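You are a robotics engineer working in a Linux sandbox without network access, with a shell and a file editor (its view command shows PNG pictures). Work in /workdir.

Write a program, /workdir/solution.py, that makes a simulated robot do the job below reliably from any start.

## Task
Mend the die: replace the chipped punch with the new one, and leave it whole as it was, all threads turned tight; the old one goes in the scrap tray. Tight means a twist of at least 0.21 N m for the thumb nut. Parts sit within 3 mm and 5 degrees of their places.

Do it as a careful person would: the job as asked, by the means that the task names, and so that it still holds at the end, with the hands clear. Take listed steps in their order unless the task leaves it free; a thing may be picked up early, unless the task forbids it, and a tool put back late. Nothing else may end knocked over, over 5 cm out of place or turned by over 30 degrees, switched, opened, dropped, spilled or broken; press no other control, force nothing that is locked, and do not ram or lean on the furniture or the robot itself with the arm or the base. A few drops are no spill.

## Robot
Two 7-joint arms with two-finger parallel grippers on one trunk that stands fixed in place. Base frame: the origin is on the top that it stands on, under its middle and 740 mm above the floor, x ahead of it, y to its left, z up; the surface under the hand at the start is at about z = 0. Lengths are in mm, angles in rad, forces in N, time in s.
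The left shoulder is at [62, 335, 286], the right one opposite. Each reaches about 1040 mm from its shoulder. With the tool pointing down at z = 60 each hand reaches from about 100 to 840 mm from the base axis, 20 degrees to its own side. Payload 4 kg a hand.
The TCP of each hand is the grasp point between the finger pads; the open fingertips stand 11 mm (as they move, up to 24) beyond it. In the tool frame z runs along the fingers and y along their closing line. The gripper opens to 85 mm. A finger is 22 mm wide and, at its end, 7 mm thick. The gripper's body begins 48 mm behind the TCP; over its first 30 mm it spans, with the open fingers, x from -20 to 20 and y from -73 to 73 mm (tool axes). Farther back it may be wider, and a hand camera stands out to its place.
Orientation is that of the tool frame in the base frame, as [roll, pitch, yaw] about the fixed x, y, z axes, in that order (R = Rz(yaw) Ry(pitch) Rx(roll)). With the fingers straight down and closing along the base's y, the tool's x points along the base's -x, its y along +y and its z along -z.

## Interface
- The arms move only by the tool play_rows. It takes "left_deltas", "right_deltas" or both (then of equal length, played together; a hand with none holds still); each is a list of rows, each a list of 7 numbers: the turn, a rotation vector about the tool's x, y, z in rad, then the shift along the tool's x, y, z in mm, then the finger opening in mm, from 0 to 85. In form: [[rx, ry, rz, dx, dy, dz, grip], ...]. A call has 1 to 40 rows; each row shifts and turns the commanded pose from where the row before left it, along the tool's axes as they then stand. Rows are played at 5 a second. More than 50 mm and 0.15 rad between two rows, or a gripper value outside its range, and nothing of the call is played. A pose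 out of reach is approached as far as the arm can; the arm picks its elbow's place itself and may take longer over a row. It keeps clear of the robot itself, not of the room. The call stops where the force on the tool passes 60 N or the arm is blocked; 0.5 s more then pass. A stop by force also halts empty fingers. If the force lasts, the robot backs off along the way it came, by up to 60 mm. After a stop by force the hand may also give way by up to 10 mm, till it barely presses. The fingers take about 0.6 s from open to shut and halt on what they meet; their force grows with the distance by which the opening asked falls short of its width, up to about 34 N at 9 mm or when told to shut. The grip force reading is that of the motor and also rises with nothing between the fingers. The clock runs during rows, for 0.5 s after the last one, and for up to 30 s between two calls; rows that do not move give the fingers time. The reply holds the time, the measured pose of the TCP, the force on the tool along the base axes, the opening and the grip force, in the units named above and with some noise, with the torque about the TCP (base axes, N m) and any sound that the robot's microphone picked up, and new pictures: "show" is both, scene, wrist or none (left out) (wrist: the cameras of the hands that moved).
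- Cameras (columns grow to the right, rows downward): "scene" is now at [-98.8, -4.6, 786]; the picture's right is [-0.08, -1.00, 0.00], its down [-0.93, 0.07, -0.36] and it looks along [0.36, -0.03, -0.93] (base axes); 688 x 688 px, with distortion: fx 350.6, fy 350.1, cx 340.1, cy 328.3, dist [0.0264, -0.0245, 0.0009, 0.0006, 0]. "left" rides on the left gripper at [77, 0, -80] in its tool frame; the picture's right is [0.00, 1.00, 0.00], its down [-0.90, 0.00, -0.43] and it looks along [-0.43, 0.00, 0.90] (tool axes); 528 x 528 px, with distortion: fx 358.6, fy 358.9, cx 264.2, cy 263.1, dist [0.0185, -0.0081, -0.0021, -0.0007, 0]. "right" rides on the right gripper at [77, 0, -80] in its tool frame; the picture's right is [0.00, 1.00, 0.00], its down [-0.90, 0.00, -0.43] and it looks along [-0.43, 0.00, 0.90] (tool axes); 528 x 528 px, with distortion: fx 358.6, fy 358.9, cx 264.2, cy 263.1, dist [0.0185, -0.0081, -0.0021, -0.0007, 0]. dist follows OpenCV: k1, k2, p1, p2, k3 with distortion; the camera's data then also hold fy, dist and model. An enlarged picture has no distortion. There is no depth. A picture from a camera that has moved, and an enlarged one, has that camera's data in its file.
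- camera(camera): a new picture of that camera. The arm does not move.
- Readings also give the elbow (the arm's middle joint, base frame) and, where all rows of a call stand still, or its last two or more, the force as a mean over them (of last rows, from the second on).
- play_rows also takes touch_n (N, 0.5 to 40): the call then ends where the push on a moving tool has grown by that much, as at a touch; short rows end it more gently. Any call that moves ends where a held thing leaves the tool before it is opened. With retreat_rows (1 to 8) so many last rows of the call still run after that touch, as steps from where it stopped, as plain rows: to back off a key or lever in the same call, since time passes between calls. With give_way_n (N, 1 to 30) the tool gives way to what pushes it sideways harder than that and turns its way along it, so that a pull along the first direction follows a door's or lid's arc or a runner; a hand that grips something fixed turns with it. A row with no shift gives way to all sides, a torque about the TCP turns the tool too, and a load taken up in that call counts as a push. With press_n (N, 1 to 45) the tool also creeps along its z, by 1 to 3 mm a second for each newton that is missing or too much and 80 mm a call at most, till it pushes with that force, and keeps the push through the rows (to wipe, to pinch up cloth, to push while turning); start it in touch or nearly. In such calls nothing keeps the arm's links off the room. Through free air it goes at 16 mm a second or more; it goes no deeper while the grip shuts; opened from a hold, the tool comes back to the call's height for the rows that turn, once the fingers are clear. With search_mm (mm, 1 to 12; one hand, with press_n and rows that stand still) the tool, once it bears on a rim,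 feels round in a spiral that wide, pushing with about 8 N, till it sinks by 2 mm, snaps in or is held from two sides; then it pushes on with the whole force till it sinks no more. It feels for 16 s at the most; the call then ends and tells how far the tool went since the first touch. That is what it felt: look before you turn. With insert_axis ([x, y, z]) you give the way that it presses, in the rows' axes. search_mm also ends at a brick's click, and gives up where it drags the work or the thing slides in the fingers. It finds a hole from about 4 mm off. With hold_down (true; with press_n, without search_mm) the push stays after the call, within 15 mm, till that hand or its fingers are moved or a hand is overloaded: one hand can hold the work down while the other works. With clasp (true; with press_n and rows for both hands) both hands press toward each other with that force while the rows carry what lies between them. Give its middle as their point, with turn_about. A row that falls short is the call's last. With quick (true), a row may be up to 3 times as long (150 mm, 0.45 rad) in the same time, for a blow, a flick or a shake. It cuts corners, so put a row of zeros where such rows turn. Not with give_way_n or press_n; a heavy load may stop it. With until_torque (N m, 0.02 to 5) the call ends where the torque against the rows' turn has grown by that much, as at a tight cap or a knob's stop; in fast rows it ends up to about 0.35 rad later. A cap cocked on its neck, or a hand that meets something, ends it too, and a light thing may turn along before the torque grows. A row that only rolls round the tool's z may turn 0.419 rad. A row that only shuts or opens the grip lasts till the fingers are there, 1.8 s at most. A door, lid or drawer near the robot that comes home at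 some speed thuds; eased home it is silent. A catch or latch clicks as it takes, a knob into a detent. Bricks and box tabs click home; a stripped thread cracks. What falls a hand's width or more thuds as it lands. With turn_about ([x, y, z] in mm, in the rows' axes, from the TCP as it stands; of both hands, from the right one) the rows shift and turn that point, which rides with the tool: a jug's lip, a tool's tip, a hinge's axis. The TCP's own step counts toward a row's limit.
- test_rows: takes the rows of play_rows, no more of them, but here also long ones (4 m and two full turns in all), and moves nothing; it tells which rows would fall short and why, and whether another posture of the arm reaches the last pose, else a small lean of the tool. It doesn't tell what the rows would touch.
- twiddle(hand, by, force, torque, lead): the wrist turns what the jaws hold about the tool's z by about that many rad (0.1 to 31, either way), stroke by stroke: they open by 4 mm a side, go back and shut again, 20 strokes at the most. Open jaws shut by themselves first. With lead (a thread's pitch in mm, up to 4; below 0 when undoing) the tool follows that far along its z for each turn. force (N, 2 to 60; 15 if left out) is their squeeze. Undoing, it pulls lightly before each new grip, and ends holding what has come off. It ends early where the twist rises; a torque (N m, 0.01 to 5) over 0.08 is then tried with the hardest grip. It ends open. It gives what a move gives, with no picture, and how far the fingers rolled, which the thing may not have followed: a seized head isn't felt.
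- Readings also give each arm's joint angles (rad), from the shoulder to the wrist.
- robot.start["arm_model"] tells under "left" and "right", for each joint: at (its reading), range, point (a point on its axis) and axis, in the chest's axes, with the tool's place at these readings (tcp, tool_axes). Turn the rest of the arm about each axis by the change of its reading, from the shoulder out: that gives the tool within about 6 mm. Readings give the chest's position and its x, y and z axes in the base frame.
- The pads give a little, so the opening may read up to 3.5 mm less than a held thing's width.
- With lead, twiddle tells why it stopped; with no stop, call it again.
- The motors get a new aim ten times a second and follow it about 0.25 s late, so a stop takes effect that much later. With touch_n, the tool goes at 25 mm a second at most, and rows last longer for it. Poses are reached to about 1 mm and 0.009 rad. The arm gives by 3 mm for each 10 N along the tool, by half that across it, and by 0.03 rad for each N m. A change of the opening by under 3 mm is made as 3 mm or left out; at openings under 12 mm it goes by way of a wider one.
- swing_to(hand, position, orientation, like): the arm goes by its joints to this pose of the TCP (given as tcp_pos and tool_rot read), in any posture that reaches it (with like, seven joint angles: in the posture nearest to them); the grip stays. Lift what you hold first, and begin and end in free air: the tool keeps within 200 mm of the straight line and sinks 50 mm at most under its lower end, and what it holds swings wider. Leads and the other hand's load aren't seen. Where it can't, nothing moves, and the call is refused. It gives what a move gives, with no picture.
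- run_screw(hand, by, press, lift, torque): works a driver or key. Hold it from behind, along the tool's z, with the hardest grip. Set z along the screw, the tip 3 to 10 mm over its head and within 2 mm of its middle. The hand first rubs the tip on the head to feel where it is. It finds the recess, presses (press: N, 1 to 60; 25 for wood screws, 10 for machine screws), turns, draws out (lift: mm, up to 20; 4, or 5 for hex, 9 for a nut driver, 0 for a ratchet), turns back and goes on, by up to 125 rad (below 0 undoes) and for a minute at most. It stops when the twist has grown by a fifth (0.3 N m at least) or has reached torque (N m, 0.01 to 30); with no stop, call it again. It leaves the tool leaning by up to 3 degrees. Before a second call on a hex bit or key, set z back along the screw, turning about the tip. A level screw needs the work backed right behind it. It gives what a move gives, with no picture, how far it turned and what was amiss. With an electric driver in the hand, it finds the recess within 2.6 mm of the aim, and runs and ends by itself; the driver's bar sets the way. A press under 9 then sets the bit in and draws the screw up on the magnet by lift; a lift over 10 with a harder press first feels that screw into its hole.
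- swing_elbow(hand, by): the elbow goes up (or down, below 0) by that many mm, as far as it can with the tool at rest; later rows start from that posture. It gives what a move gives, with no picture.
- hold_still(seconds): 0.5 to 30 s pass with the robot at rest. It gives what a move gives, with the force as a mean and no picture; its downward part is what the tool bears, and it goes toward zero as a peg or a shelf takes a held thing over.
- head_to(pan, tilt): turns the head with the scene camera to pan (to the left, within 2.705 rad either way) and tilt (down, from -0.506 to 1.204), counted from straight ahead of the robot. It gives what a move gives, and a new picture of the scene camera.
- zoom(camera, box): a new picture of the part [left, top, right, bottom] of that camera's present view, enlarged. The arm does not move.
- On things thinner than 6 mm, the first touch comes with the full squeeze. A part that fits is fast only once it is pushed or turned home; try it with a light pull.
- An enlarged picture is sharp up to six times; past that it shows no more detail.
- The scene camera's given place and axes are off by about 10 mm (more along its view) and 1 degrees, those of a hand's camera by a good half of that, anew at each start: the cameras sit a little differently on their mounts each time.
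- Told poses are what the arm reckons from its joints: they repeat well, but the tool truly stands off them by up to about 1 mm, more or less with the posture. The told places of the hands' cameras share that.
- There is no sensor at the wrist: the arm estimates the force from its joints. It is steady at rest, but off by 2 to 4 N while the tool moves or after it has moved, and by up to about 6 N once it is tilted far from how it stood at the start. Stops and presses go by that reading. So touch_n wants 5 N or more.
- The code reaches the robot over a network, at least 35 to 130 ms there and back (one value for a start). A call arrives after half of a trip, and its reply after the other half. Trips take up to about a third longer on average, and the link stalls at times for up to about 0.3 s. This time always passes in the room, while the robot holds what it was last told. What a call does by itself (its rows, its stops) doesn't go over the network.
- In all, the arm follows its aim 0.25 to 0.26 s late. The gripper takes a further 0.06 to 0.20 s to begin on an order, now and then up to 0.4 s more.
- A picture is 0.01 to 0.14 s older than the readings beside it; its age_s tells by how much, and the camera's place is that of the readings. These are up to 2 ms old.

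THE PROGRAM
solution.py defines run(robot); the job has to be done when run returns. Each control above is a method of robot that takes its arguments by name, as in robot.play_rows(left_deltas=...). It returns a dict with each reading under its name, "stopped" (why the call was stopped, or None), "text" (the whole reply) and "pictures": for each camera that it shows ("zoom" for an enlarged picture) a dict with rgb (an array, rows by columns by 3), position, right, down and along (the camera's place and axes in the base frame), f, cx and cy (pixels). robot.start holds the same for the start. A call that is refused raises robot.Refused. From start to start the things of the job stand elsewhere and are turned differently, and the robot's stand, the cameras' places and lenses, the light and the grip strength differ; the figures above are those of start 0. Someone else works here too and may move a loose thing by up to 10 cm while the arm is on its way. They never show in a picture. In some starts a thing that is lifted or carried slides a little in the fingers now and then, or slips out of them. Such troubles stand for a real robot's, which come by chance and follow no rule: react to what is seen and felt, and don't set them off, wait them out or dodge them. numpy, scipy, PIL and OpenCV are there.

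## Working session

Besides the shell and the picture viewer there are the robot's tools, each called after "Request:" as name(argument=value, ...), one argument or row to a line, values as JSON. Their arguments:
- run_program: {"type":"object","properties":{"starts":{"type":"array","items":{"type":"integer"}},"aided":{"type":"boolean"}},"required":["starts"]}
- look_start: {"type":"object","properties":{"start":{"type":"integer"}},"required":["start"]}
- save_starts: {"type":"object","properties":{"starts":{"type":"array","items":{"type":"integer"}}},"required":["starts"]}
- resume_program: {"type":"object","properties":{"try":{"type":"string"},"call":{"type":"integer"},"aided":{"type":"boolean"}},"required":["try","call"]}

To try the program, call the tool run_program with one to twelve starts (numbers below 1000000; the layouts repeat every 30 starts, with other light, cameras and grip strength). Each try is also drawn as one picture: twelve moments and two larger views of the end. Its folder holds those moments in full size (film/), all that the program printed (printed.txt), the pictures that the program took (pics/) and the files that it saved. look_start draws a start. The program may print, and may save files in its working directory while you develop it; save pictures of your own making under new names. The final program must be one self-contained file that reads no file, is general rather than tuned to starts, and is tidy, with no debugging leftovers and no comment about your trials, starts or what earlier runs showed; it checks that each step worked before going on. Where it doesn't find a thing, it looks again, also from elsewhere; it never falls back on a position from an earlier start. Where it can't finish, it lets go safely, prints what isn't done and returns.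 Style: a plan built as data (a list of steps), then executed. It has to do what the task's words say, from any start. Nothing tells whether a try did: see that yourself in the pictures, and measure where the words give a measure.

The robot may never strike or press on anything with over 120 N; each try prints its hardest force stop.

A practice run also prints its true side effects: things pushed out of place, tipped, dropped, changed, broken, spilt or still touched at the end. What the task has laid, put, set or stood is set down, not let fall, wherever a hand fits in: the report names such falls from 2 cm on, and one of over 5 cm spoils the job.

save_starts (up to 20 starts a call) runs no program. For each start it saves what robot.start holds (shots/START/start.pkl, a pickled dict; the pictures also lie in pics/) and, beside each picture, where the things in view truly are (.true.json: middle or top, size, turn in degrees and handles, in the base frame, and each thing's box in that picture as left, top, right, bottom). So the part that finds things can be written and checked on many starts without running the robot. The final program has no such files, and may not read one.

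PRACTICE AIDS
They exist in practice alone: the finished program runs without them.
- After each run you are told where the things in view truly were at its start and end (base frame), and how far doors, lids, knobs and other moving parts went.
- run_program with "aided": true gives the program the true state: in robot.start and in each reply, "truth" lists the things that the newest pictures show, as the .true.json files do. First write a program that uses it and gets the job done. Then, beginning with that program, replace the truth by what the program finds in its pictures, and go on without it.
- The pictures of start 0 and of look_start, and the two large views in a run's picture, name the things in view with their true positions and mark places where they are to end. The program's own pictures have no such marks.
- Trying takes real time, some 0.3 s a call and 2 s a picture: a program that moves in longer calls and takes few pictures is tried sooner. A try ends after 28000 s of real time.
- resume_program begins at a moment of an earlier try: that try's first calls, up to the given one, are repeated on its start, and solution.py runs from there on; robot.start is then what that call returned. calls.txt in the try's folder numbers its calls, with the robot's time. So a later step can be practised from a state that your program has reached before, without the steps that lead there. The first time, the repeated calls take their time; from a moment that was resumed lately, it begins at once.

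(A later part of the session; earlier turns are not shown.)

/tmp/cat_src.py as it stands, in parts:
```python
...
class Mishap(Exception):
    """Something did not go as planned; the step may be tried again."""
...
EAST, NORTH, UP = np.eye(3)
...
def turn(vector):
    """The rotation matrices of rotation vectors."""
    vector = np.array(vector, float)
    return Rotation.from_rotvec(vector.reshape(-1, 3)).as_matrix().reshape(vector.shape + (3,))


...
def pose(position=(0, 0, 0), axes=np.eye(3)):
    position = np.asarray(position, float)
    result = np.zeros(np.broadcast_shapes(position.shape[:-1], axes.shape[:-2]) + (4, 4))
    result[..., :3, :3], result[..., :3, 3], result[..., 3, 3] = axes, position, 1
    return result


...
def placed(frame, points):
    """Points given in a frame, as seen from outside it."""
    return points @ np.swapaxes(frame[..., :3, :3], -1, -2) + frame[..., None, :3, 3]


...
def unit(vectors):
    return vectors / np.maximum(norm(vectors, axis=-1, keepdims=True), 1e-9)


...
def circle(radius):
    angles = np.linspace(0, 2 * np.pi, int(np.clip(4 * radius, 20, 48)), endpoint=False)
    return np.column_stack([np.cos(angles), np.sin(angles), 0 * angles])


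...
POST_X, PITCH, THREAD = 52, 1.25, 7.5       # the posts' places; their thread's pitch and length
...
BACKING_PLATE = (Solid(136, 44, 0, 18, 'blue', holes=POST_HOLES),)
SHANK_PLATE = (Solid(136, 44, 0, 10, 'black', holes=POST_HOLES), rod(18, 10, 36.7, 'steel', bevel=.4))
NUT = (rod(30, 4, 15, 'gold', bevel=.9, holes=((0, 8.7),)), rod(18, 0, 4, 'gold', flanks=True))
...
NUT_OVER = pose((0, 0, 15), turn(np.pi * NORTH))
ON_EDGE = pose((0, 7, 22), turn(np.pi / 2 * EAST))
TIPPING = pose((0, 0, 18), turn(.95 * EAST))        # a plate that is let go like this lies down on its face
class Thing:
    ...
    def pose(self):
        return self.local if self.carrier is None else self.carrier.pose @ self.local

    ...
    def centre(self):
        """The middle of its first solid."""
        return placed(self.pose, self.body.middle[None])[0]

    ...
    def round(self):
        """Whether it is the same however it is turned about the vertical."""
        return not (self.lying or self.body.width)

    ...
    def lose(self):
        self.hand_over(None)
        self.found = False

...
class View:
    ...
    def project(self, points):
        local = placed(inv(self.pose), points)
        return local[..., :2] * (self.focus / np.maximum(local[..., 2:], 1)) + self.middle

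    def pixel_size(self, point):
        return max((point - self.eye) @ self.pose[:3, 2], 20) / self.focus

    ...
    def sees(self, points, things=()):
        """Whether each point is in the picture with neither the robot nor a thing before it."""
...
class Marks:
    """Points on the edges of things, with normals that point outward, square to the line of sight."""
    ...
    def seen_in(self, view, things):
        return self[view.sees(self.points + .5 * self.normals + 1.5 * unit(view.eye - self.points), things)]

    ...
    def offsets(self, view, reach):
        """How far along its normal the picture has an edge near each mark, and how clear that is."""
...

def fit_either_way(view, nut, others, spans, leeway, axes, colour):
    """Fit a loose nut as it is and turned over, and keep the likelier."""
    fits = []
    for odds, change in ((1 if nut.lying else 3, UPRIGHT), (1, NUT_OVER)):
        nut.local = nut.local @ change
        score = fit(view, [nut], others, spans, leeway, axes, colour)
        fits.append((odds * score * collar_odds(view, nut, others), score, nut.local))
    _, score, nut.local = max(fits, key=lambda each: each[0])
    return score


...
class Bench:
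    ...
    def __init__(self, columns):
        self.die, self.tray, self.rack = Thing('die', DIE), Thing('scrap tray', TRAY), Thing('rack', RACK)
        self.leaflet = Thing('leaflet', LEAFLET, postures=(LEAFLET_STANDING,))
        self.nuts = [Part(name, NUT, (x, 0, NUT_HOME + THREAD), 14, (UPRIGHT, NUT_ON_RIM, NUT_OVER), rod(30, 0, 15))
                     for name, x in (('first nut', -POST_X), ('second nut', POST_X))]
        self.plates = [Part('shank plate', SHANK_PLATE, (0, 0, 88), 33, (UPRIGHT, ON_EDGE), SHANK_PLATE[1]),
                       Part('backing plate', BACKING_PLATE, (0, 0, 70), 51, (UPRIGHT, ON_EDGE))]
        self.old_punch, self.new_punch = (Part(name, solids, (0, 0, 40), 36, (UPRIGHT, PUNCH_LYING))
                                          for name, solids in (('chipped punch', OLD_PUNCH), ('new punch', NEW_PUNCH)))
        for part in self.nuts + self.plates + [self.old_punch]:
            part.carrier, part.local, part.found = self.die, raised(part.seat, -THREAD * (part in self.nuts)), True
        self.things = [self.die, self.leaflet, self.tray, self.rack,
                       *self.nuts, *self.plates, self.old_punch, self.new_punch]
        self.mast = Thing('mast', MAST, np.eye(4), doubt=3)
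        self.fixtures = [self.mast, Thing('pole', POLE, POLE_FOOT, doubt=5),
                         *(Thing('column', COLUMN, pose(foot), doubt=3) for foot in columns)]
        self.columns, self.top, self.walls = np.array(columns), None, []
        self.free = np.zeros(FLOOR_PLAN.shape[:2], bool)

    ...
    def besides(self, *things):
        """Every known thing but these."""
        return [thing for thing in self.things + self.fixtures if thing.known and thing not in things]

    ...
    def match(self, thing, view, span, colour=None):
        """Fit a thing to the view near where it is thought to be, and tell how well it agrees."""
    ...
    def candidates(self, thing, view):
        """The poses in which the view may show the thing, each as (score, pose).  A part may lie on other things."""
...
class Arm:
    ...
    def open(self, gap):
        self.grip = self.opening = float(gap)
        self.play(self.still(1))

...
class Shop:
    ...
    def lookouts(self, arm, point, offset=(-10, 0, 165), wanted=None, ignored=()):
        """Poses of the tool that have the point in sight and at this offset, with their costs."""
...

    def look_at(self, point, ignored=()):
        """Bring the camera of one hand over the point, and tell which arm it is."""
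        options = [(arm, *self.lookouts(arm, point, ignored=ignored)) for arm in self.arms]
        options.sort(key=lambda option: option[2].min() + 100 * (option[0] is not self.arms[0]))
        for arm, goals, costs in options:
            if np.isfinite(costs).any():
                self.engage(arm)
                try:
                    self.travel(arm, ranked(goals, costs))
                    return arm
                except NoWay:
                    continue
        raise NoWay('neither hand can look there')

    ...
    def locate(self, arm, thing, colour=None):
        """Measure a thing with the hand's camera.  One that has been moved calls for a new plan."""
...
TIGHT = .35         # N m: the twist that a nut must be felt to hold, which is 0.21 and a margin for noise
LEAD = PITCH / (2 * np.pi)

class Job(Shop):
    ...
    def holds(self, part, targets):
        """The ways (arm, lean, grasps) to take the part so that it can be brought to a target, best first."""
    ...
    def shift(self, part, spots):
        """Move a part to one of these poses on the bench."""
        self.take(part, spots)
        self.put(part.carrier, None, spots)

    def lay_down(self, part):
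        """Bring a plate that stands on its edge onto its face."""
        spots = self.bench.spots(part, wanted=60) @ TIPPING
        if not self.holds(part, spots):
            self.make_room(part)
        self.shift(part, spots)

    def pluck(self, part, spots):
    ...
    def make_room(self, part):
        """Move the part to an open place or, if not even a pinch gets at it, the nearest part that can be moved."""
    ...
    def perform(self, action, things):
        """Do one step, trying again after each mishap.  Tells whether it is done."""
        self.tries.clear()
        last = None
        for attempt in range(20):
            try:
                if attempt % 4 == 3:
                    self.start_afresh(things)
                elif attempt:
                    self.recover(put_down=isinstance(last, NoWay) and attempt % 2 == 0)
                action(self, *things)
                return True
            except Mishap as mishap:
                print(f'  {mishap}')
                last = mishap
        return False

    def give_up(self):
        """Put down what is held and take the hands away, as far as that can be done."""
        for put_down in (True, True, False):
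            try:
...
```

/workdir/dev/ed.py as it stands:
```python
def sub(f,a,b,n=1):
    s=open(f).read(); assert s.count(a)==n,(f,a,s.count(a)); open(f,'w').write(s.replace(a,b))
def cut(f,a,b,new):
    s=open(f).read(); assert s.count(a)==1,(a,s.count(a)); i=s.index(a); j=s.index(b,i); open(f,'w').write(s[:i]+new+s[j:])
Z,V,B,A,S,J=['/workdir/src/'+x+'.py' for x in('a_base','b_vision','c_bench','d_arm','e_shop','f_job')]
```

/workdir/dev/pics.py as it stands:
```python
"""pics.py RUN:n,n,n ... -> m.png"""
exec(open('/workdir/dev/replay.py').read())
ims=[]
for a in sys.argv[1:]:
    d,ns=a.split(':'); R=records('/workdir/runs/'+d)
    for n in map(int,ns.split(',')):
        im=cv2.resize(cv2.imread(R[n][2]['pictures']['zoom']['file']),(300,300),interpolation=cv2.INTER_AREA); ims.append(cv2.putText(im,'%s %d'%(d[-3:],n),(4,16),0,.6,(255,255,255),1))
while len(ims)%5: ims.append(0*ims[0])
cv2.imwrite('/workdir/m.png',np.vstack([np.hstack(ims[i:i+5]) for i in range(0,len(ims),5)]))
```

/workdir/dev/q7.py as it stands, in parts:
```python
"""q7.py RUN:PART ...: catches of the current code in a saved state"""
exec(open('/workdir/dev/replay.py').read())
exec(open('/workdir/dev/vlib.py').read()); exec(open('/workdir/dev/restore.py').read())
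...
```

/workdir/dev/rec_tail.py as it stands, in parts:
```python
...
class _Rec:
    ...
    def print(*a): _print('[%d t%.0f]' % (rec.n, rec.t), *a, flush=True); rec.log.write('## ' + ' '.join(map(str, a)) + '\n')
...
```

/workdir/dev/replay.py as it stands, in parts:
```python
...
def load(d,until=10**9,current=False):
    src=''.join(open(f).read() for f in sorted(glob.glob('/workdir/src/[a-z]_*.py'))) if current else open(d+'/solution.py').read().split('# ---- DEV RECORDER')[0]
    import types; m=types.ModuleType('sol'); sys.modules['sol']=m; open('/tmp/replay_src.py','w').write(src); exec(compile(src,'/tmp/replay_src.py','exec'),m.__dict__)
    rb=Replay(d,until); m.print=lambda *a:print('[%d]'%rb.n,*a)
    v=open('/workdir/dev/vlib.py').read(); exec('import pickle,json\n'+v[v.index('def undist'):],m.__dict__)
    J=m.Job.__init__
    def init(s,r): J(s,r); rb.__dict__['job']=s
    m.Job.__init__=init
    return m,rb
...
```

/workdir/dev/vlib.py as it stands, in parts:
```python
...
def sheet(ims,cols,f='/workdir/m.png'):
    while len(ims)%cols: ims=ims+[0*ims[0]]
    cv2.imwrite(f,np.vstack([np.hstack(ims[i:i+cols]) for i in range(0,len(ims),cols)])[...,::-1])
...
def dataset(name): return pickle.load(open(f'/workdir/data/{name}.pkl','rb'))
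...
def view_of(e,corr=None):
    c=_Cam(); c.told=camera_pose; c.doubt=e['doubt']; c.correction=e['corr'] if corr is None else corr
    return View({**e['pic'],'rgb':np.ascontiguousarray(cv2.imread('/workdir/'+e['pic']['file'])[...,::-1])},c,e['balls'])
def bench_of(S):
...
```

View /workdir/m.png

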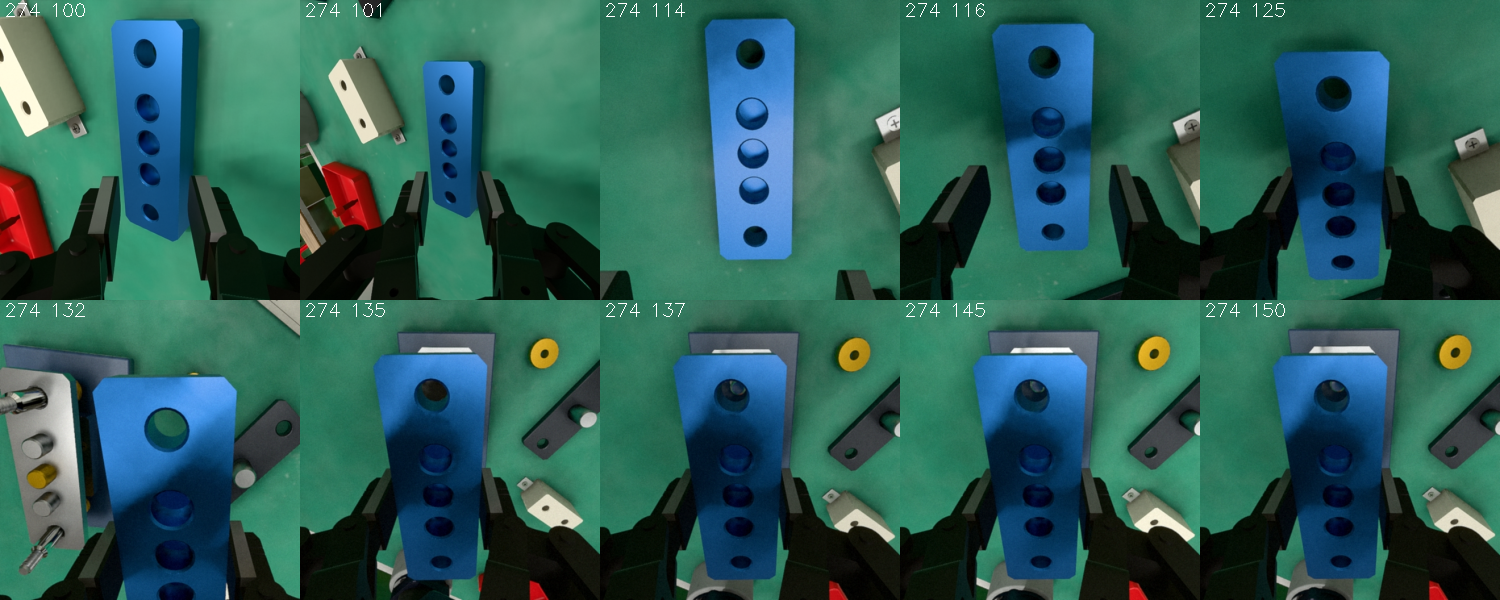

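```bash
cd /workdir; export OMP_NUM_THREADS=1 OPENBLAS_NUM_THREADS=1; for r in 031_start274 030_start264 029_start265; do grep -v '^#' runs/$r/log.txt | tail -1 | cut -c1-40; done; awk '/^##/ || /zoom/' runs/029_start265/log.txt | awk '/^##/ || ($1>30 && $1<205)' | cut -c1-62 | sed 's/zoom \[view<//' | awk '{ if ($1=="##") print; else printf "%s:%s ", $1, substr($4,1,16)}'; echo; python3 dev/pics.py 029_start265:$(awk '/^##/{if(l)printf "%s,%s,",p,l; l=""} /zoom/{p=l;l=$1}' runs/029_start265/log.txt | tr ',' '\n' | grep . | tail -9 | paste -sd,) 030_start264:$(awk '$1>36 && $1<76 && /zoom/ {print $1}' runs/030_start264/log.txt | tail -11 | paste -sd,)
```

```text
1662 t3408.8 R4945 test_rows [accepts<tr
113 t664.5 R224 zoom [view<locate<put<ca
238 t704.4 R519 zoom [view<locate<put<ca
## unscrew the first nut
##   the first nut is not where it was
31:searches<find<fi 32:searches<find<fi 33:searches<find<fi 34:searches<find<fi 35:searches<find<fi 36:searches<find<fi 37:searches<find<fi 38:searches<find<fi 39:searches<find<fi 40:searches<find<fi 46:locate<inspect<v 47:inspect<verify<f 50:locate<inspect<p 51:inspect<pluck<ma ##   no hold brings the first nut there
54:locate<inspect<p 55:inspect<pluck<ma ##   no hold brings the first nut there
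61:survey<start_afr 67:sweep<searches<f 71:locate<inspect<v 74:locate<inspect<v 75:inspect<verify<f 86:calibrate<engage 92:calibrate<engage 97:calibrate<engage 100:calibrate<engage 107:locate<hover<tak 108:locate<hover<tak ##   the first nut is not where it was
114:sweep<searches<f 118:locate<inspect<v 119:inspect<verify<f 125:locate<hover<tak 127:locate<straddle< 135:check_hold<put<s 142:look_below<put<s 143:check_hold<lower 145:check_hold<lower 153:locate<put<shift 160:locate<hover<tak 162:locate<straddle< 169:check_hold<put<c 176:look_below<put<c 177:check_hold<lower 179:check_hold<lower 187:locate<put<carry ## screw the first nut on tight
199:locate<hover<tak 201:locate<straddle< 202:locate<straddle< ##   the first nut is not where it was
## done
```

View /workdir/m.png

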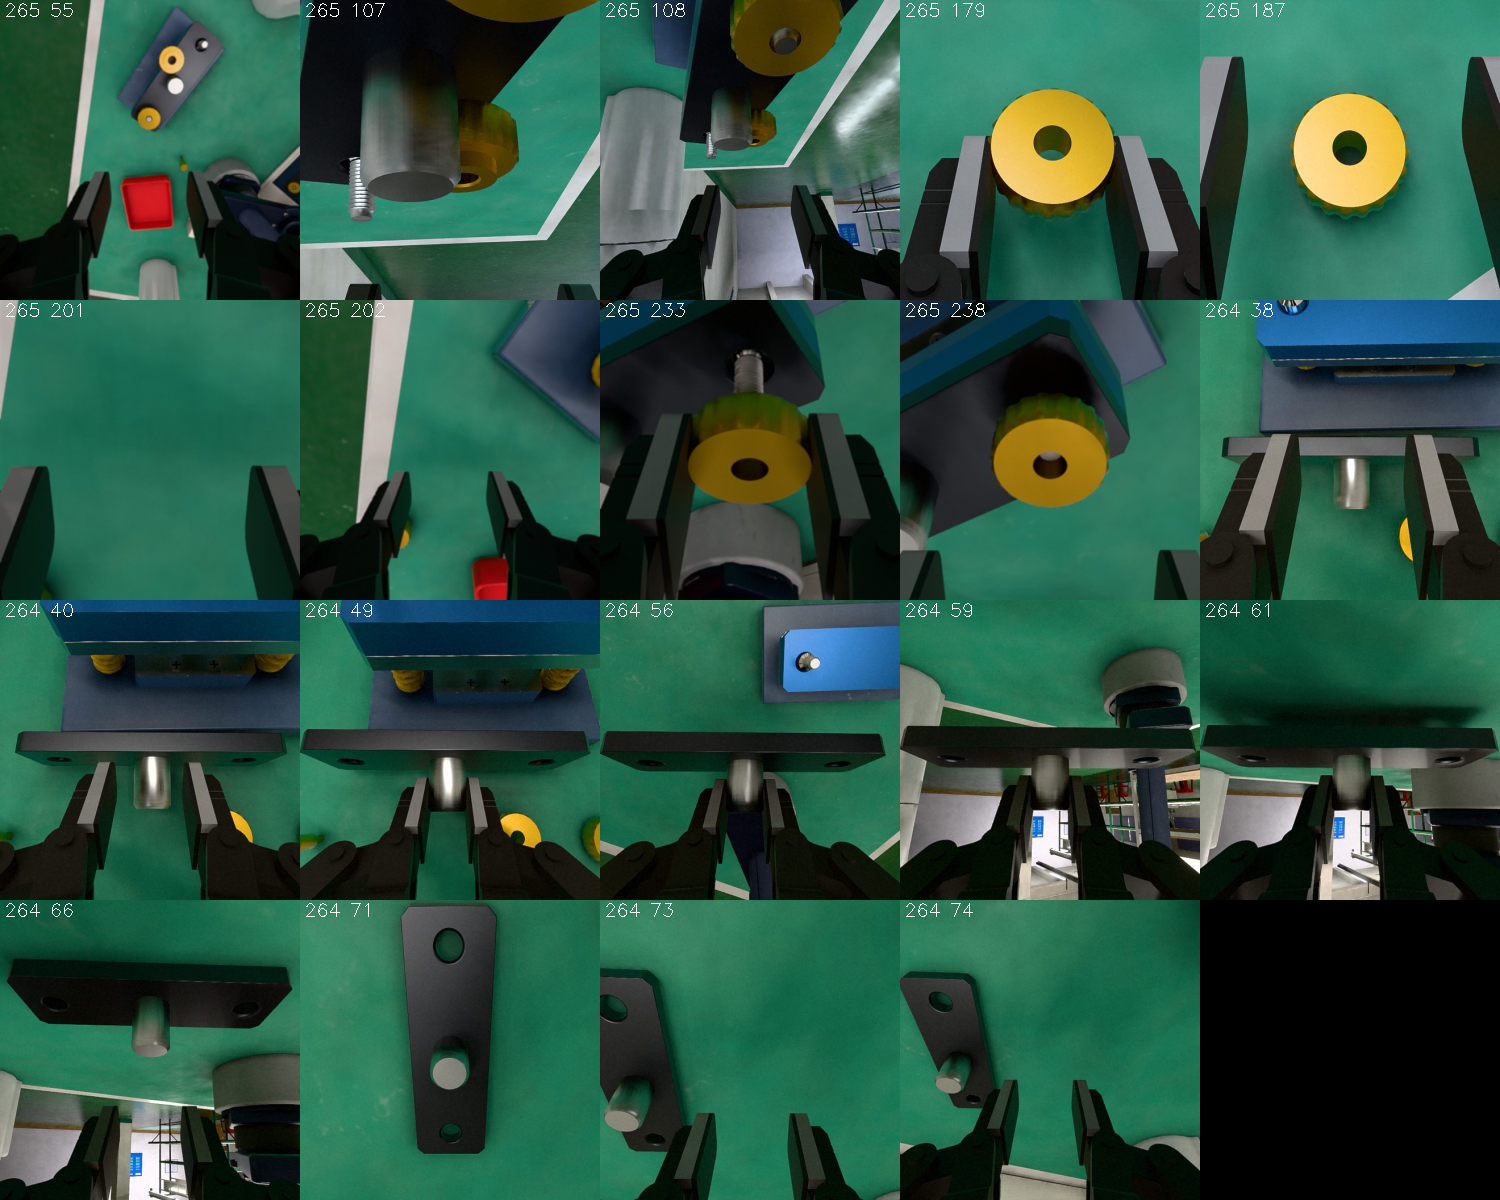

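```bash
cd /workdir; export OMP_NUM_THREADS=1 OPENBLAS_NUM_THREADS=1; cat > /tmp/e7.py <<'E'
exec(open('/workdir/dev/ed.py').read())
sub(Z,"SHANK_PLATE = (","POCKETS = (-22, 0, 22)                      # the backing plate's underside has these for the punch's and pins' heads\nSHANK_PLATE = (")
sub(Z,"ON_EDGE = pose(","PLATE_OVER = pose((0, 0, 18), turn(np.pi * NORTH))\nON_EDGE = pose(")
sub(V,"def fit_either_way(",'''def shows_pockets(view, plate, others):
    """Whether the face that the backing plate turns to the view has the pockets in it."""
    radial, face = circle(8), plate.body.top * ((view.eye - plate.centre) @ plate.pose[:3, 2] > 0)
    points = placed(plate.pose, np.concatenate([8 * radial + (x, 0, face) for x in POCKETS]))
    marks = Marks(points, np.tile(radial, (len(POCKETS), 1)) @ plate.pose[:3, :3].T, np.zeros(len(points), int))
    marks = marks.seen_in(view, others)
    if len(marks) < 20:
        raise Mishap(f'the face of the {plate.name} is hidden')
    return marks.offsets(view, 2)[1].mean() > .2


def fit_either_way(''')
sub(S,'''    def look_at(self, point, ignored=()):
        """Bring the camera of one hand over the point, and tell which arm it is."""
        options = [(arm, *self.lookouts(arm, point, ignored=ignored)) for arm in self.arms]
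''','''    def look_at(self, point, ignored=(), axis=UP):
        """Bring the camera of one hand over the point, more or less along this axis, and tell which arm it is."""
        options = []
        for arm in self.arms:
            goals, costs = self.lookouts(arm, point, ignored=ignored)
            sights = unit((goals @ arm.camera.mount)[:, :3, 3] - point)
            options.append((arm, goals, np.where(np.abs(sights @ axis) > .48, costs, np.inf)))
''')
sub(J,'''        """Bring a plate that stands on its edge onto its face."""
        spots = self.bench.spots(part, wanted=60) @ TIPPING
        if not self.holds(part, spots):
            self.make_room(part)
        self.shift(part, spots)
''','''        """Bring the backing plate from its edge onto its underside."""
        if not self.holds(part, self.bench.spots(part) @ TIPPING):
            self.make_room(part)
        arm = self.look_at(part.centre, [part], part.pose[:3, 2])
        self.locate(arm, part)
        view = self.view(arm.camera, part.centre, part.extent)
        if shows_pockets(view, part, self.bench.besides(part)) == ((view.eye - part.centre) @ part.pose[:3, 2] > 0):
            part.local = part.local @ PLATE_OVER
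        self.shift(part, self.bench.spots(part, wanted=60) @ TIPPING)
''')
sub(J,'''        last = None
        for attempt in range(20):
''','''        last, mishaps, start = None, Counter(), self.link.readings['t']
        for attempt in range(20):
''')
sub(J,'''                last = mishap
        return False
''','''                last = mishap
            mishaps[str(last)] += 1
            if mishaps[str(last)] > 7 or self.link.readings['t'] > start + PATIENCE:
                break
        return False
''')
sub(J,"LEAD = PITCH","PATIENCE = 900      # s after which a step is not tried again\nLEAD = PITCH")
E
python3 /tmp/e7.py; cat > /tmp/q.py <<'E'
exec(open('/workdir/dev/replay.py').read())
exec(open('/workdir/dev/vlib.py').read())
def val(view,plate,others):
    radial, face = circle(8), plate.body.top * ((view.eye - plate.centre) @ plate.pose[:3, 2] > 0)
    points = placed(plate.pose, np.concatenate([8 * radial + (x, 0, face) for x in POCKETS]))
    marks = Marks(points, np.tile(radial, (len(POCKETS), 1)) @ plate.pose[:3, :3].T, np.zeros(len(points), int)).seen_in(view, others)
    return len(marks), marks.offsets(view, 2)[1].mean().round(2) if len(marks) else None, (unit(view.eye-plate.centre)@plate.pose[:3,2]).round(2)
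D=dataset('028_start274'); ims=[]
e=next(e for e in D if e['n']==495); b=bench_of(e['before']); t=b['backing plate']; t.lose(); v=view_of(e); P=max(b.candidates(t,v),key=lambda x:x[0])[1]
for e in D:
    if e['n']>=495:
        v=view_of(e); t.pose=P; o=b.besides(t)
        if v.sees(t.centre[None]+23*UP,o)[0]:
            s=b.match(t,v,6); print(e['n'],e['cam'],'%.2f'%s,val(v,t,o))
            if abs(unit(v.eye-t.centre)@t.pose[:3,2])>.3:
                px=v.project(t.centre[None])[0]; r=int(80/v.pixel_size(t.centre)); ims.append(cv2.putText(cv2.resize(cv2.getRectSubPix(v.rgb.clip(0,255).astype(np.uint8),(2*r,2*r),tuple(map(float,px))),(300,300)),str(e['n']),(4,16),0,.6,(255,255,255),1))
sheet(ims[:10],5)
E
python3 /tmp/q.py
```

```text
495 right 1.00 (96, np.float64(0.32), np.float64(-0.04))
508 scene 1.00 (96, np.float64(0.7), np.float64(0.19))
509 scene 0.98 (96, np.float64(0.76), np.float64(0.19))
510 scene 1.00 (96, np.float64(0.75), np.float64(0.19))
511 scene 0.99 (96, np.float64(0.73), np.float64(0.19))
512 scene 1.00 (64, np.float64(0.73), np.float64(0.19))
520 right 0.89 (96, np.float64(0.38), np.float64(0.17))
523 right 0.82 (96, np.float64(0.0), np.float64(-0.4))
530 right 0.75 (96, np.float64(0.81), np.float64(0.38))
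536 right 0.80 (96, np.float64(0.09), np.float64(-0.07))
542 right 0.74 (96, np.float64(0.92), np.float64(0.49))
560 left 0.78 (80, np.float64(1.0), np.float64(0.87))
593 left 0.38 (86, np.float64(0.54), np.float64(0.46))
```

View /workdir/m.png

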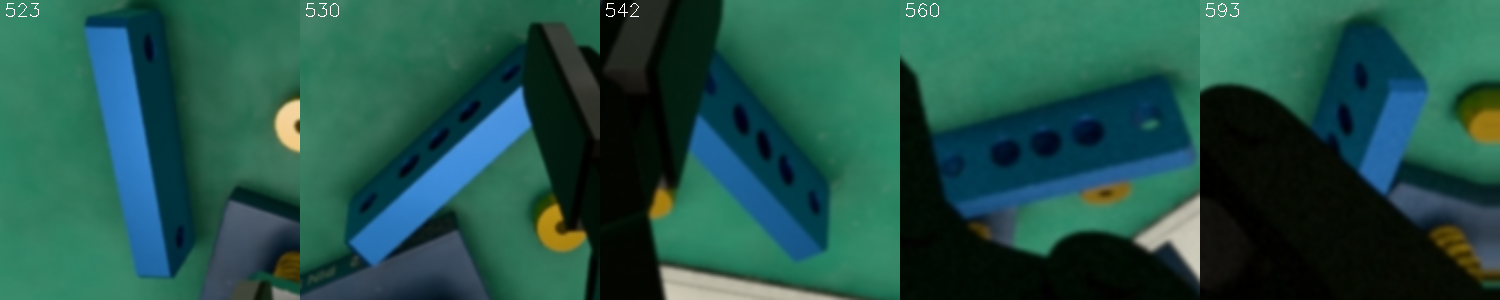

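```bash
cd /workdir; cp -r src old/src_v11; cat dev/build.sh; wc -l src/*.py; awk 'length>120 {print FILENAME": "FNR}' src/*.py; cat dev/all.sh
```

```text
#!/bin/sh
cd /workdir
if [ "$1" = final ]; then cat src/[a-z]_*.py > solution.py; else cat src/[a-z]_*.py dev/rec_tail.py > solution.py; fi
python3 -m py_compile solution.py && wc -l solution.py
   434 src/a_base.py
   345 src/b_vision.py
   265 src/c_bench.py
   391 src/d_arm.py
   224 src/e_shop.py
   498 src/f_job.py
  2157 total
#!/bin/bash
# usage: all.sh OUT flags seeds...
export OMP_NUM_THREADS=1 OPENBLAS_NUM_THREADS=1; cd /workdir; out=$1; fl=$2; shift 2
printf '%s\n' "$@" | xargs -P2 -I{} timeout 560 python3 dev/mock.py {} $fl > $out 2>&1
```

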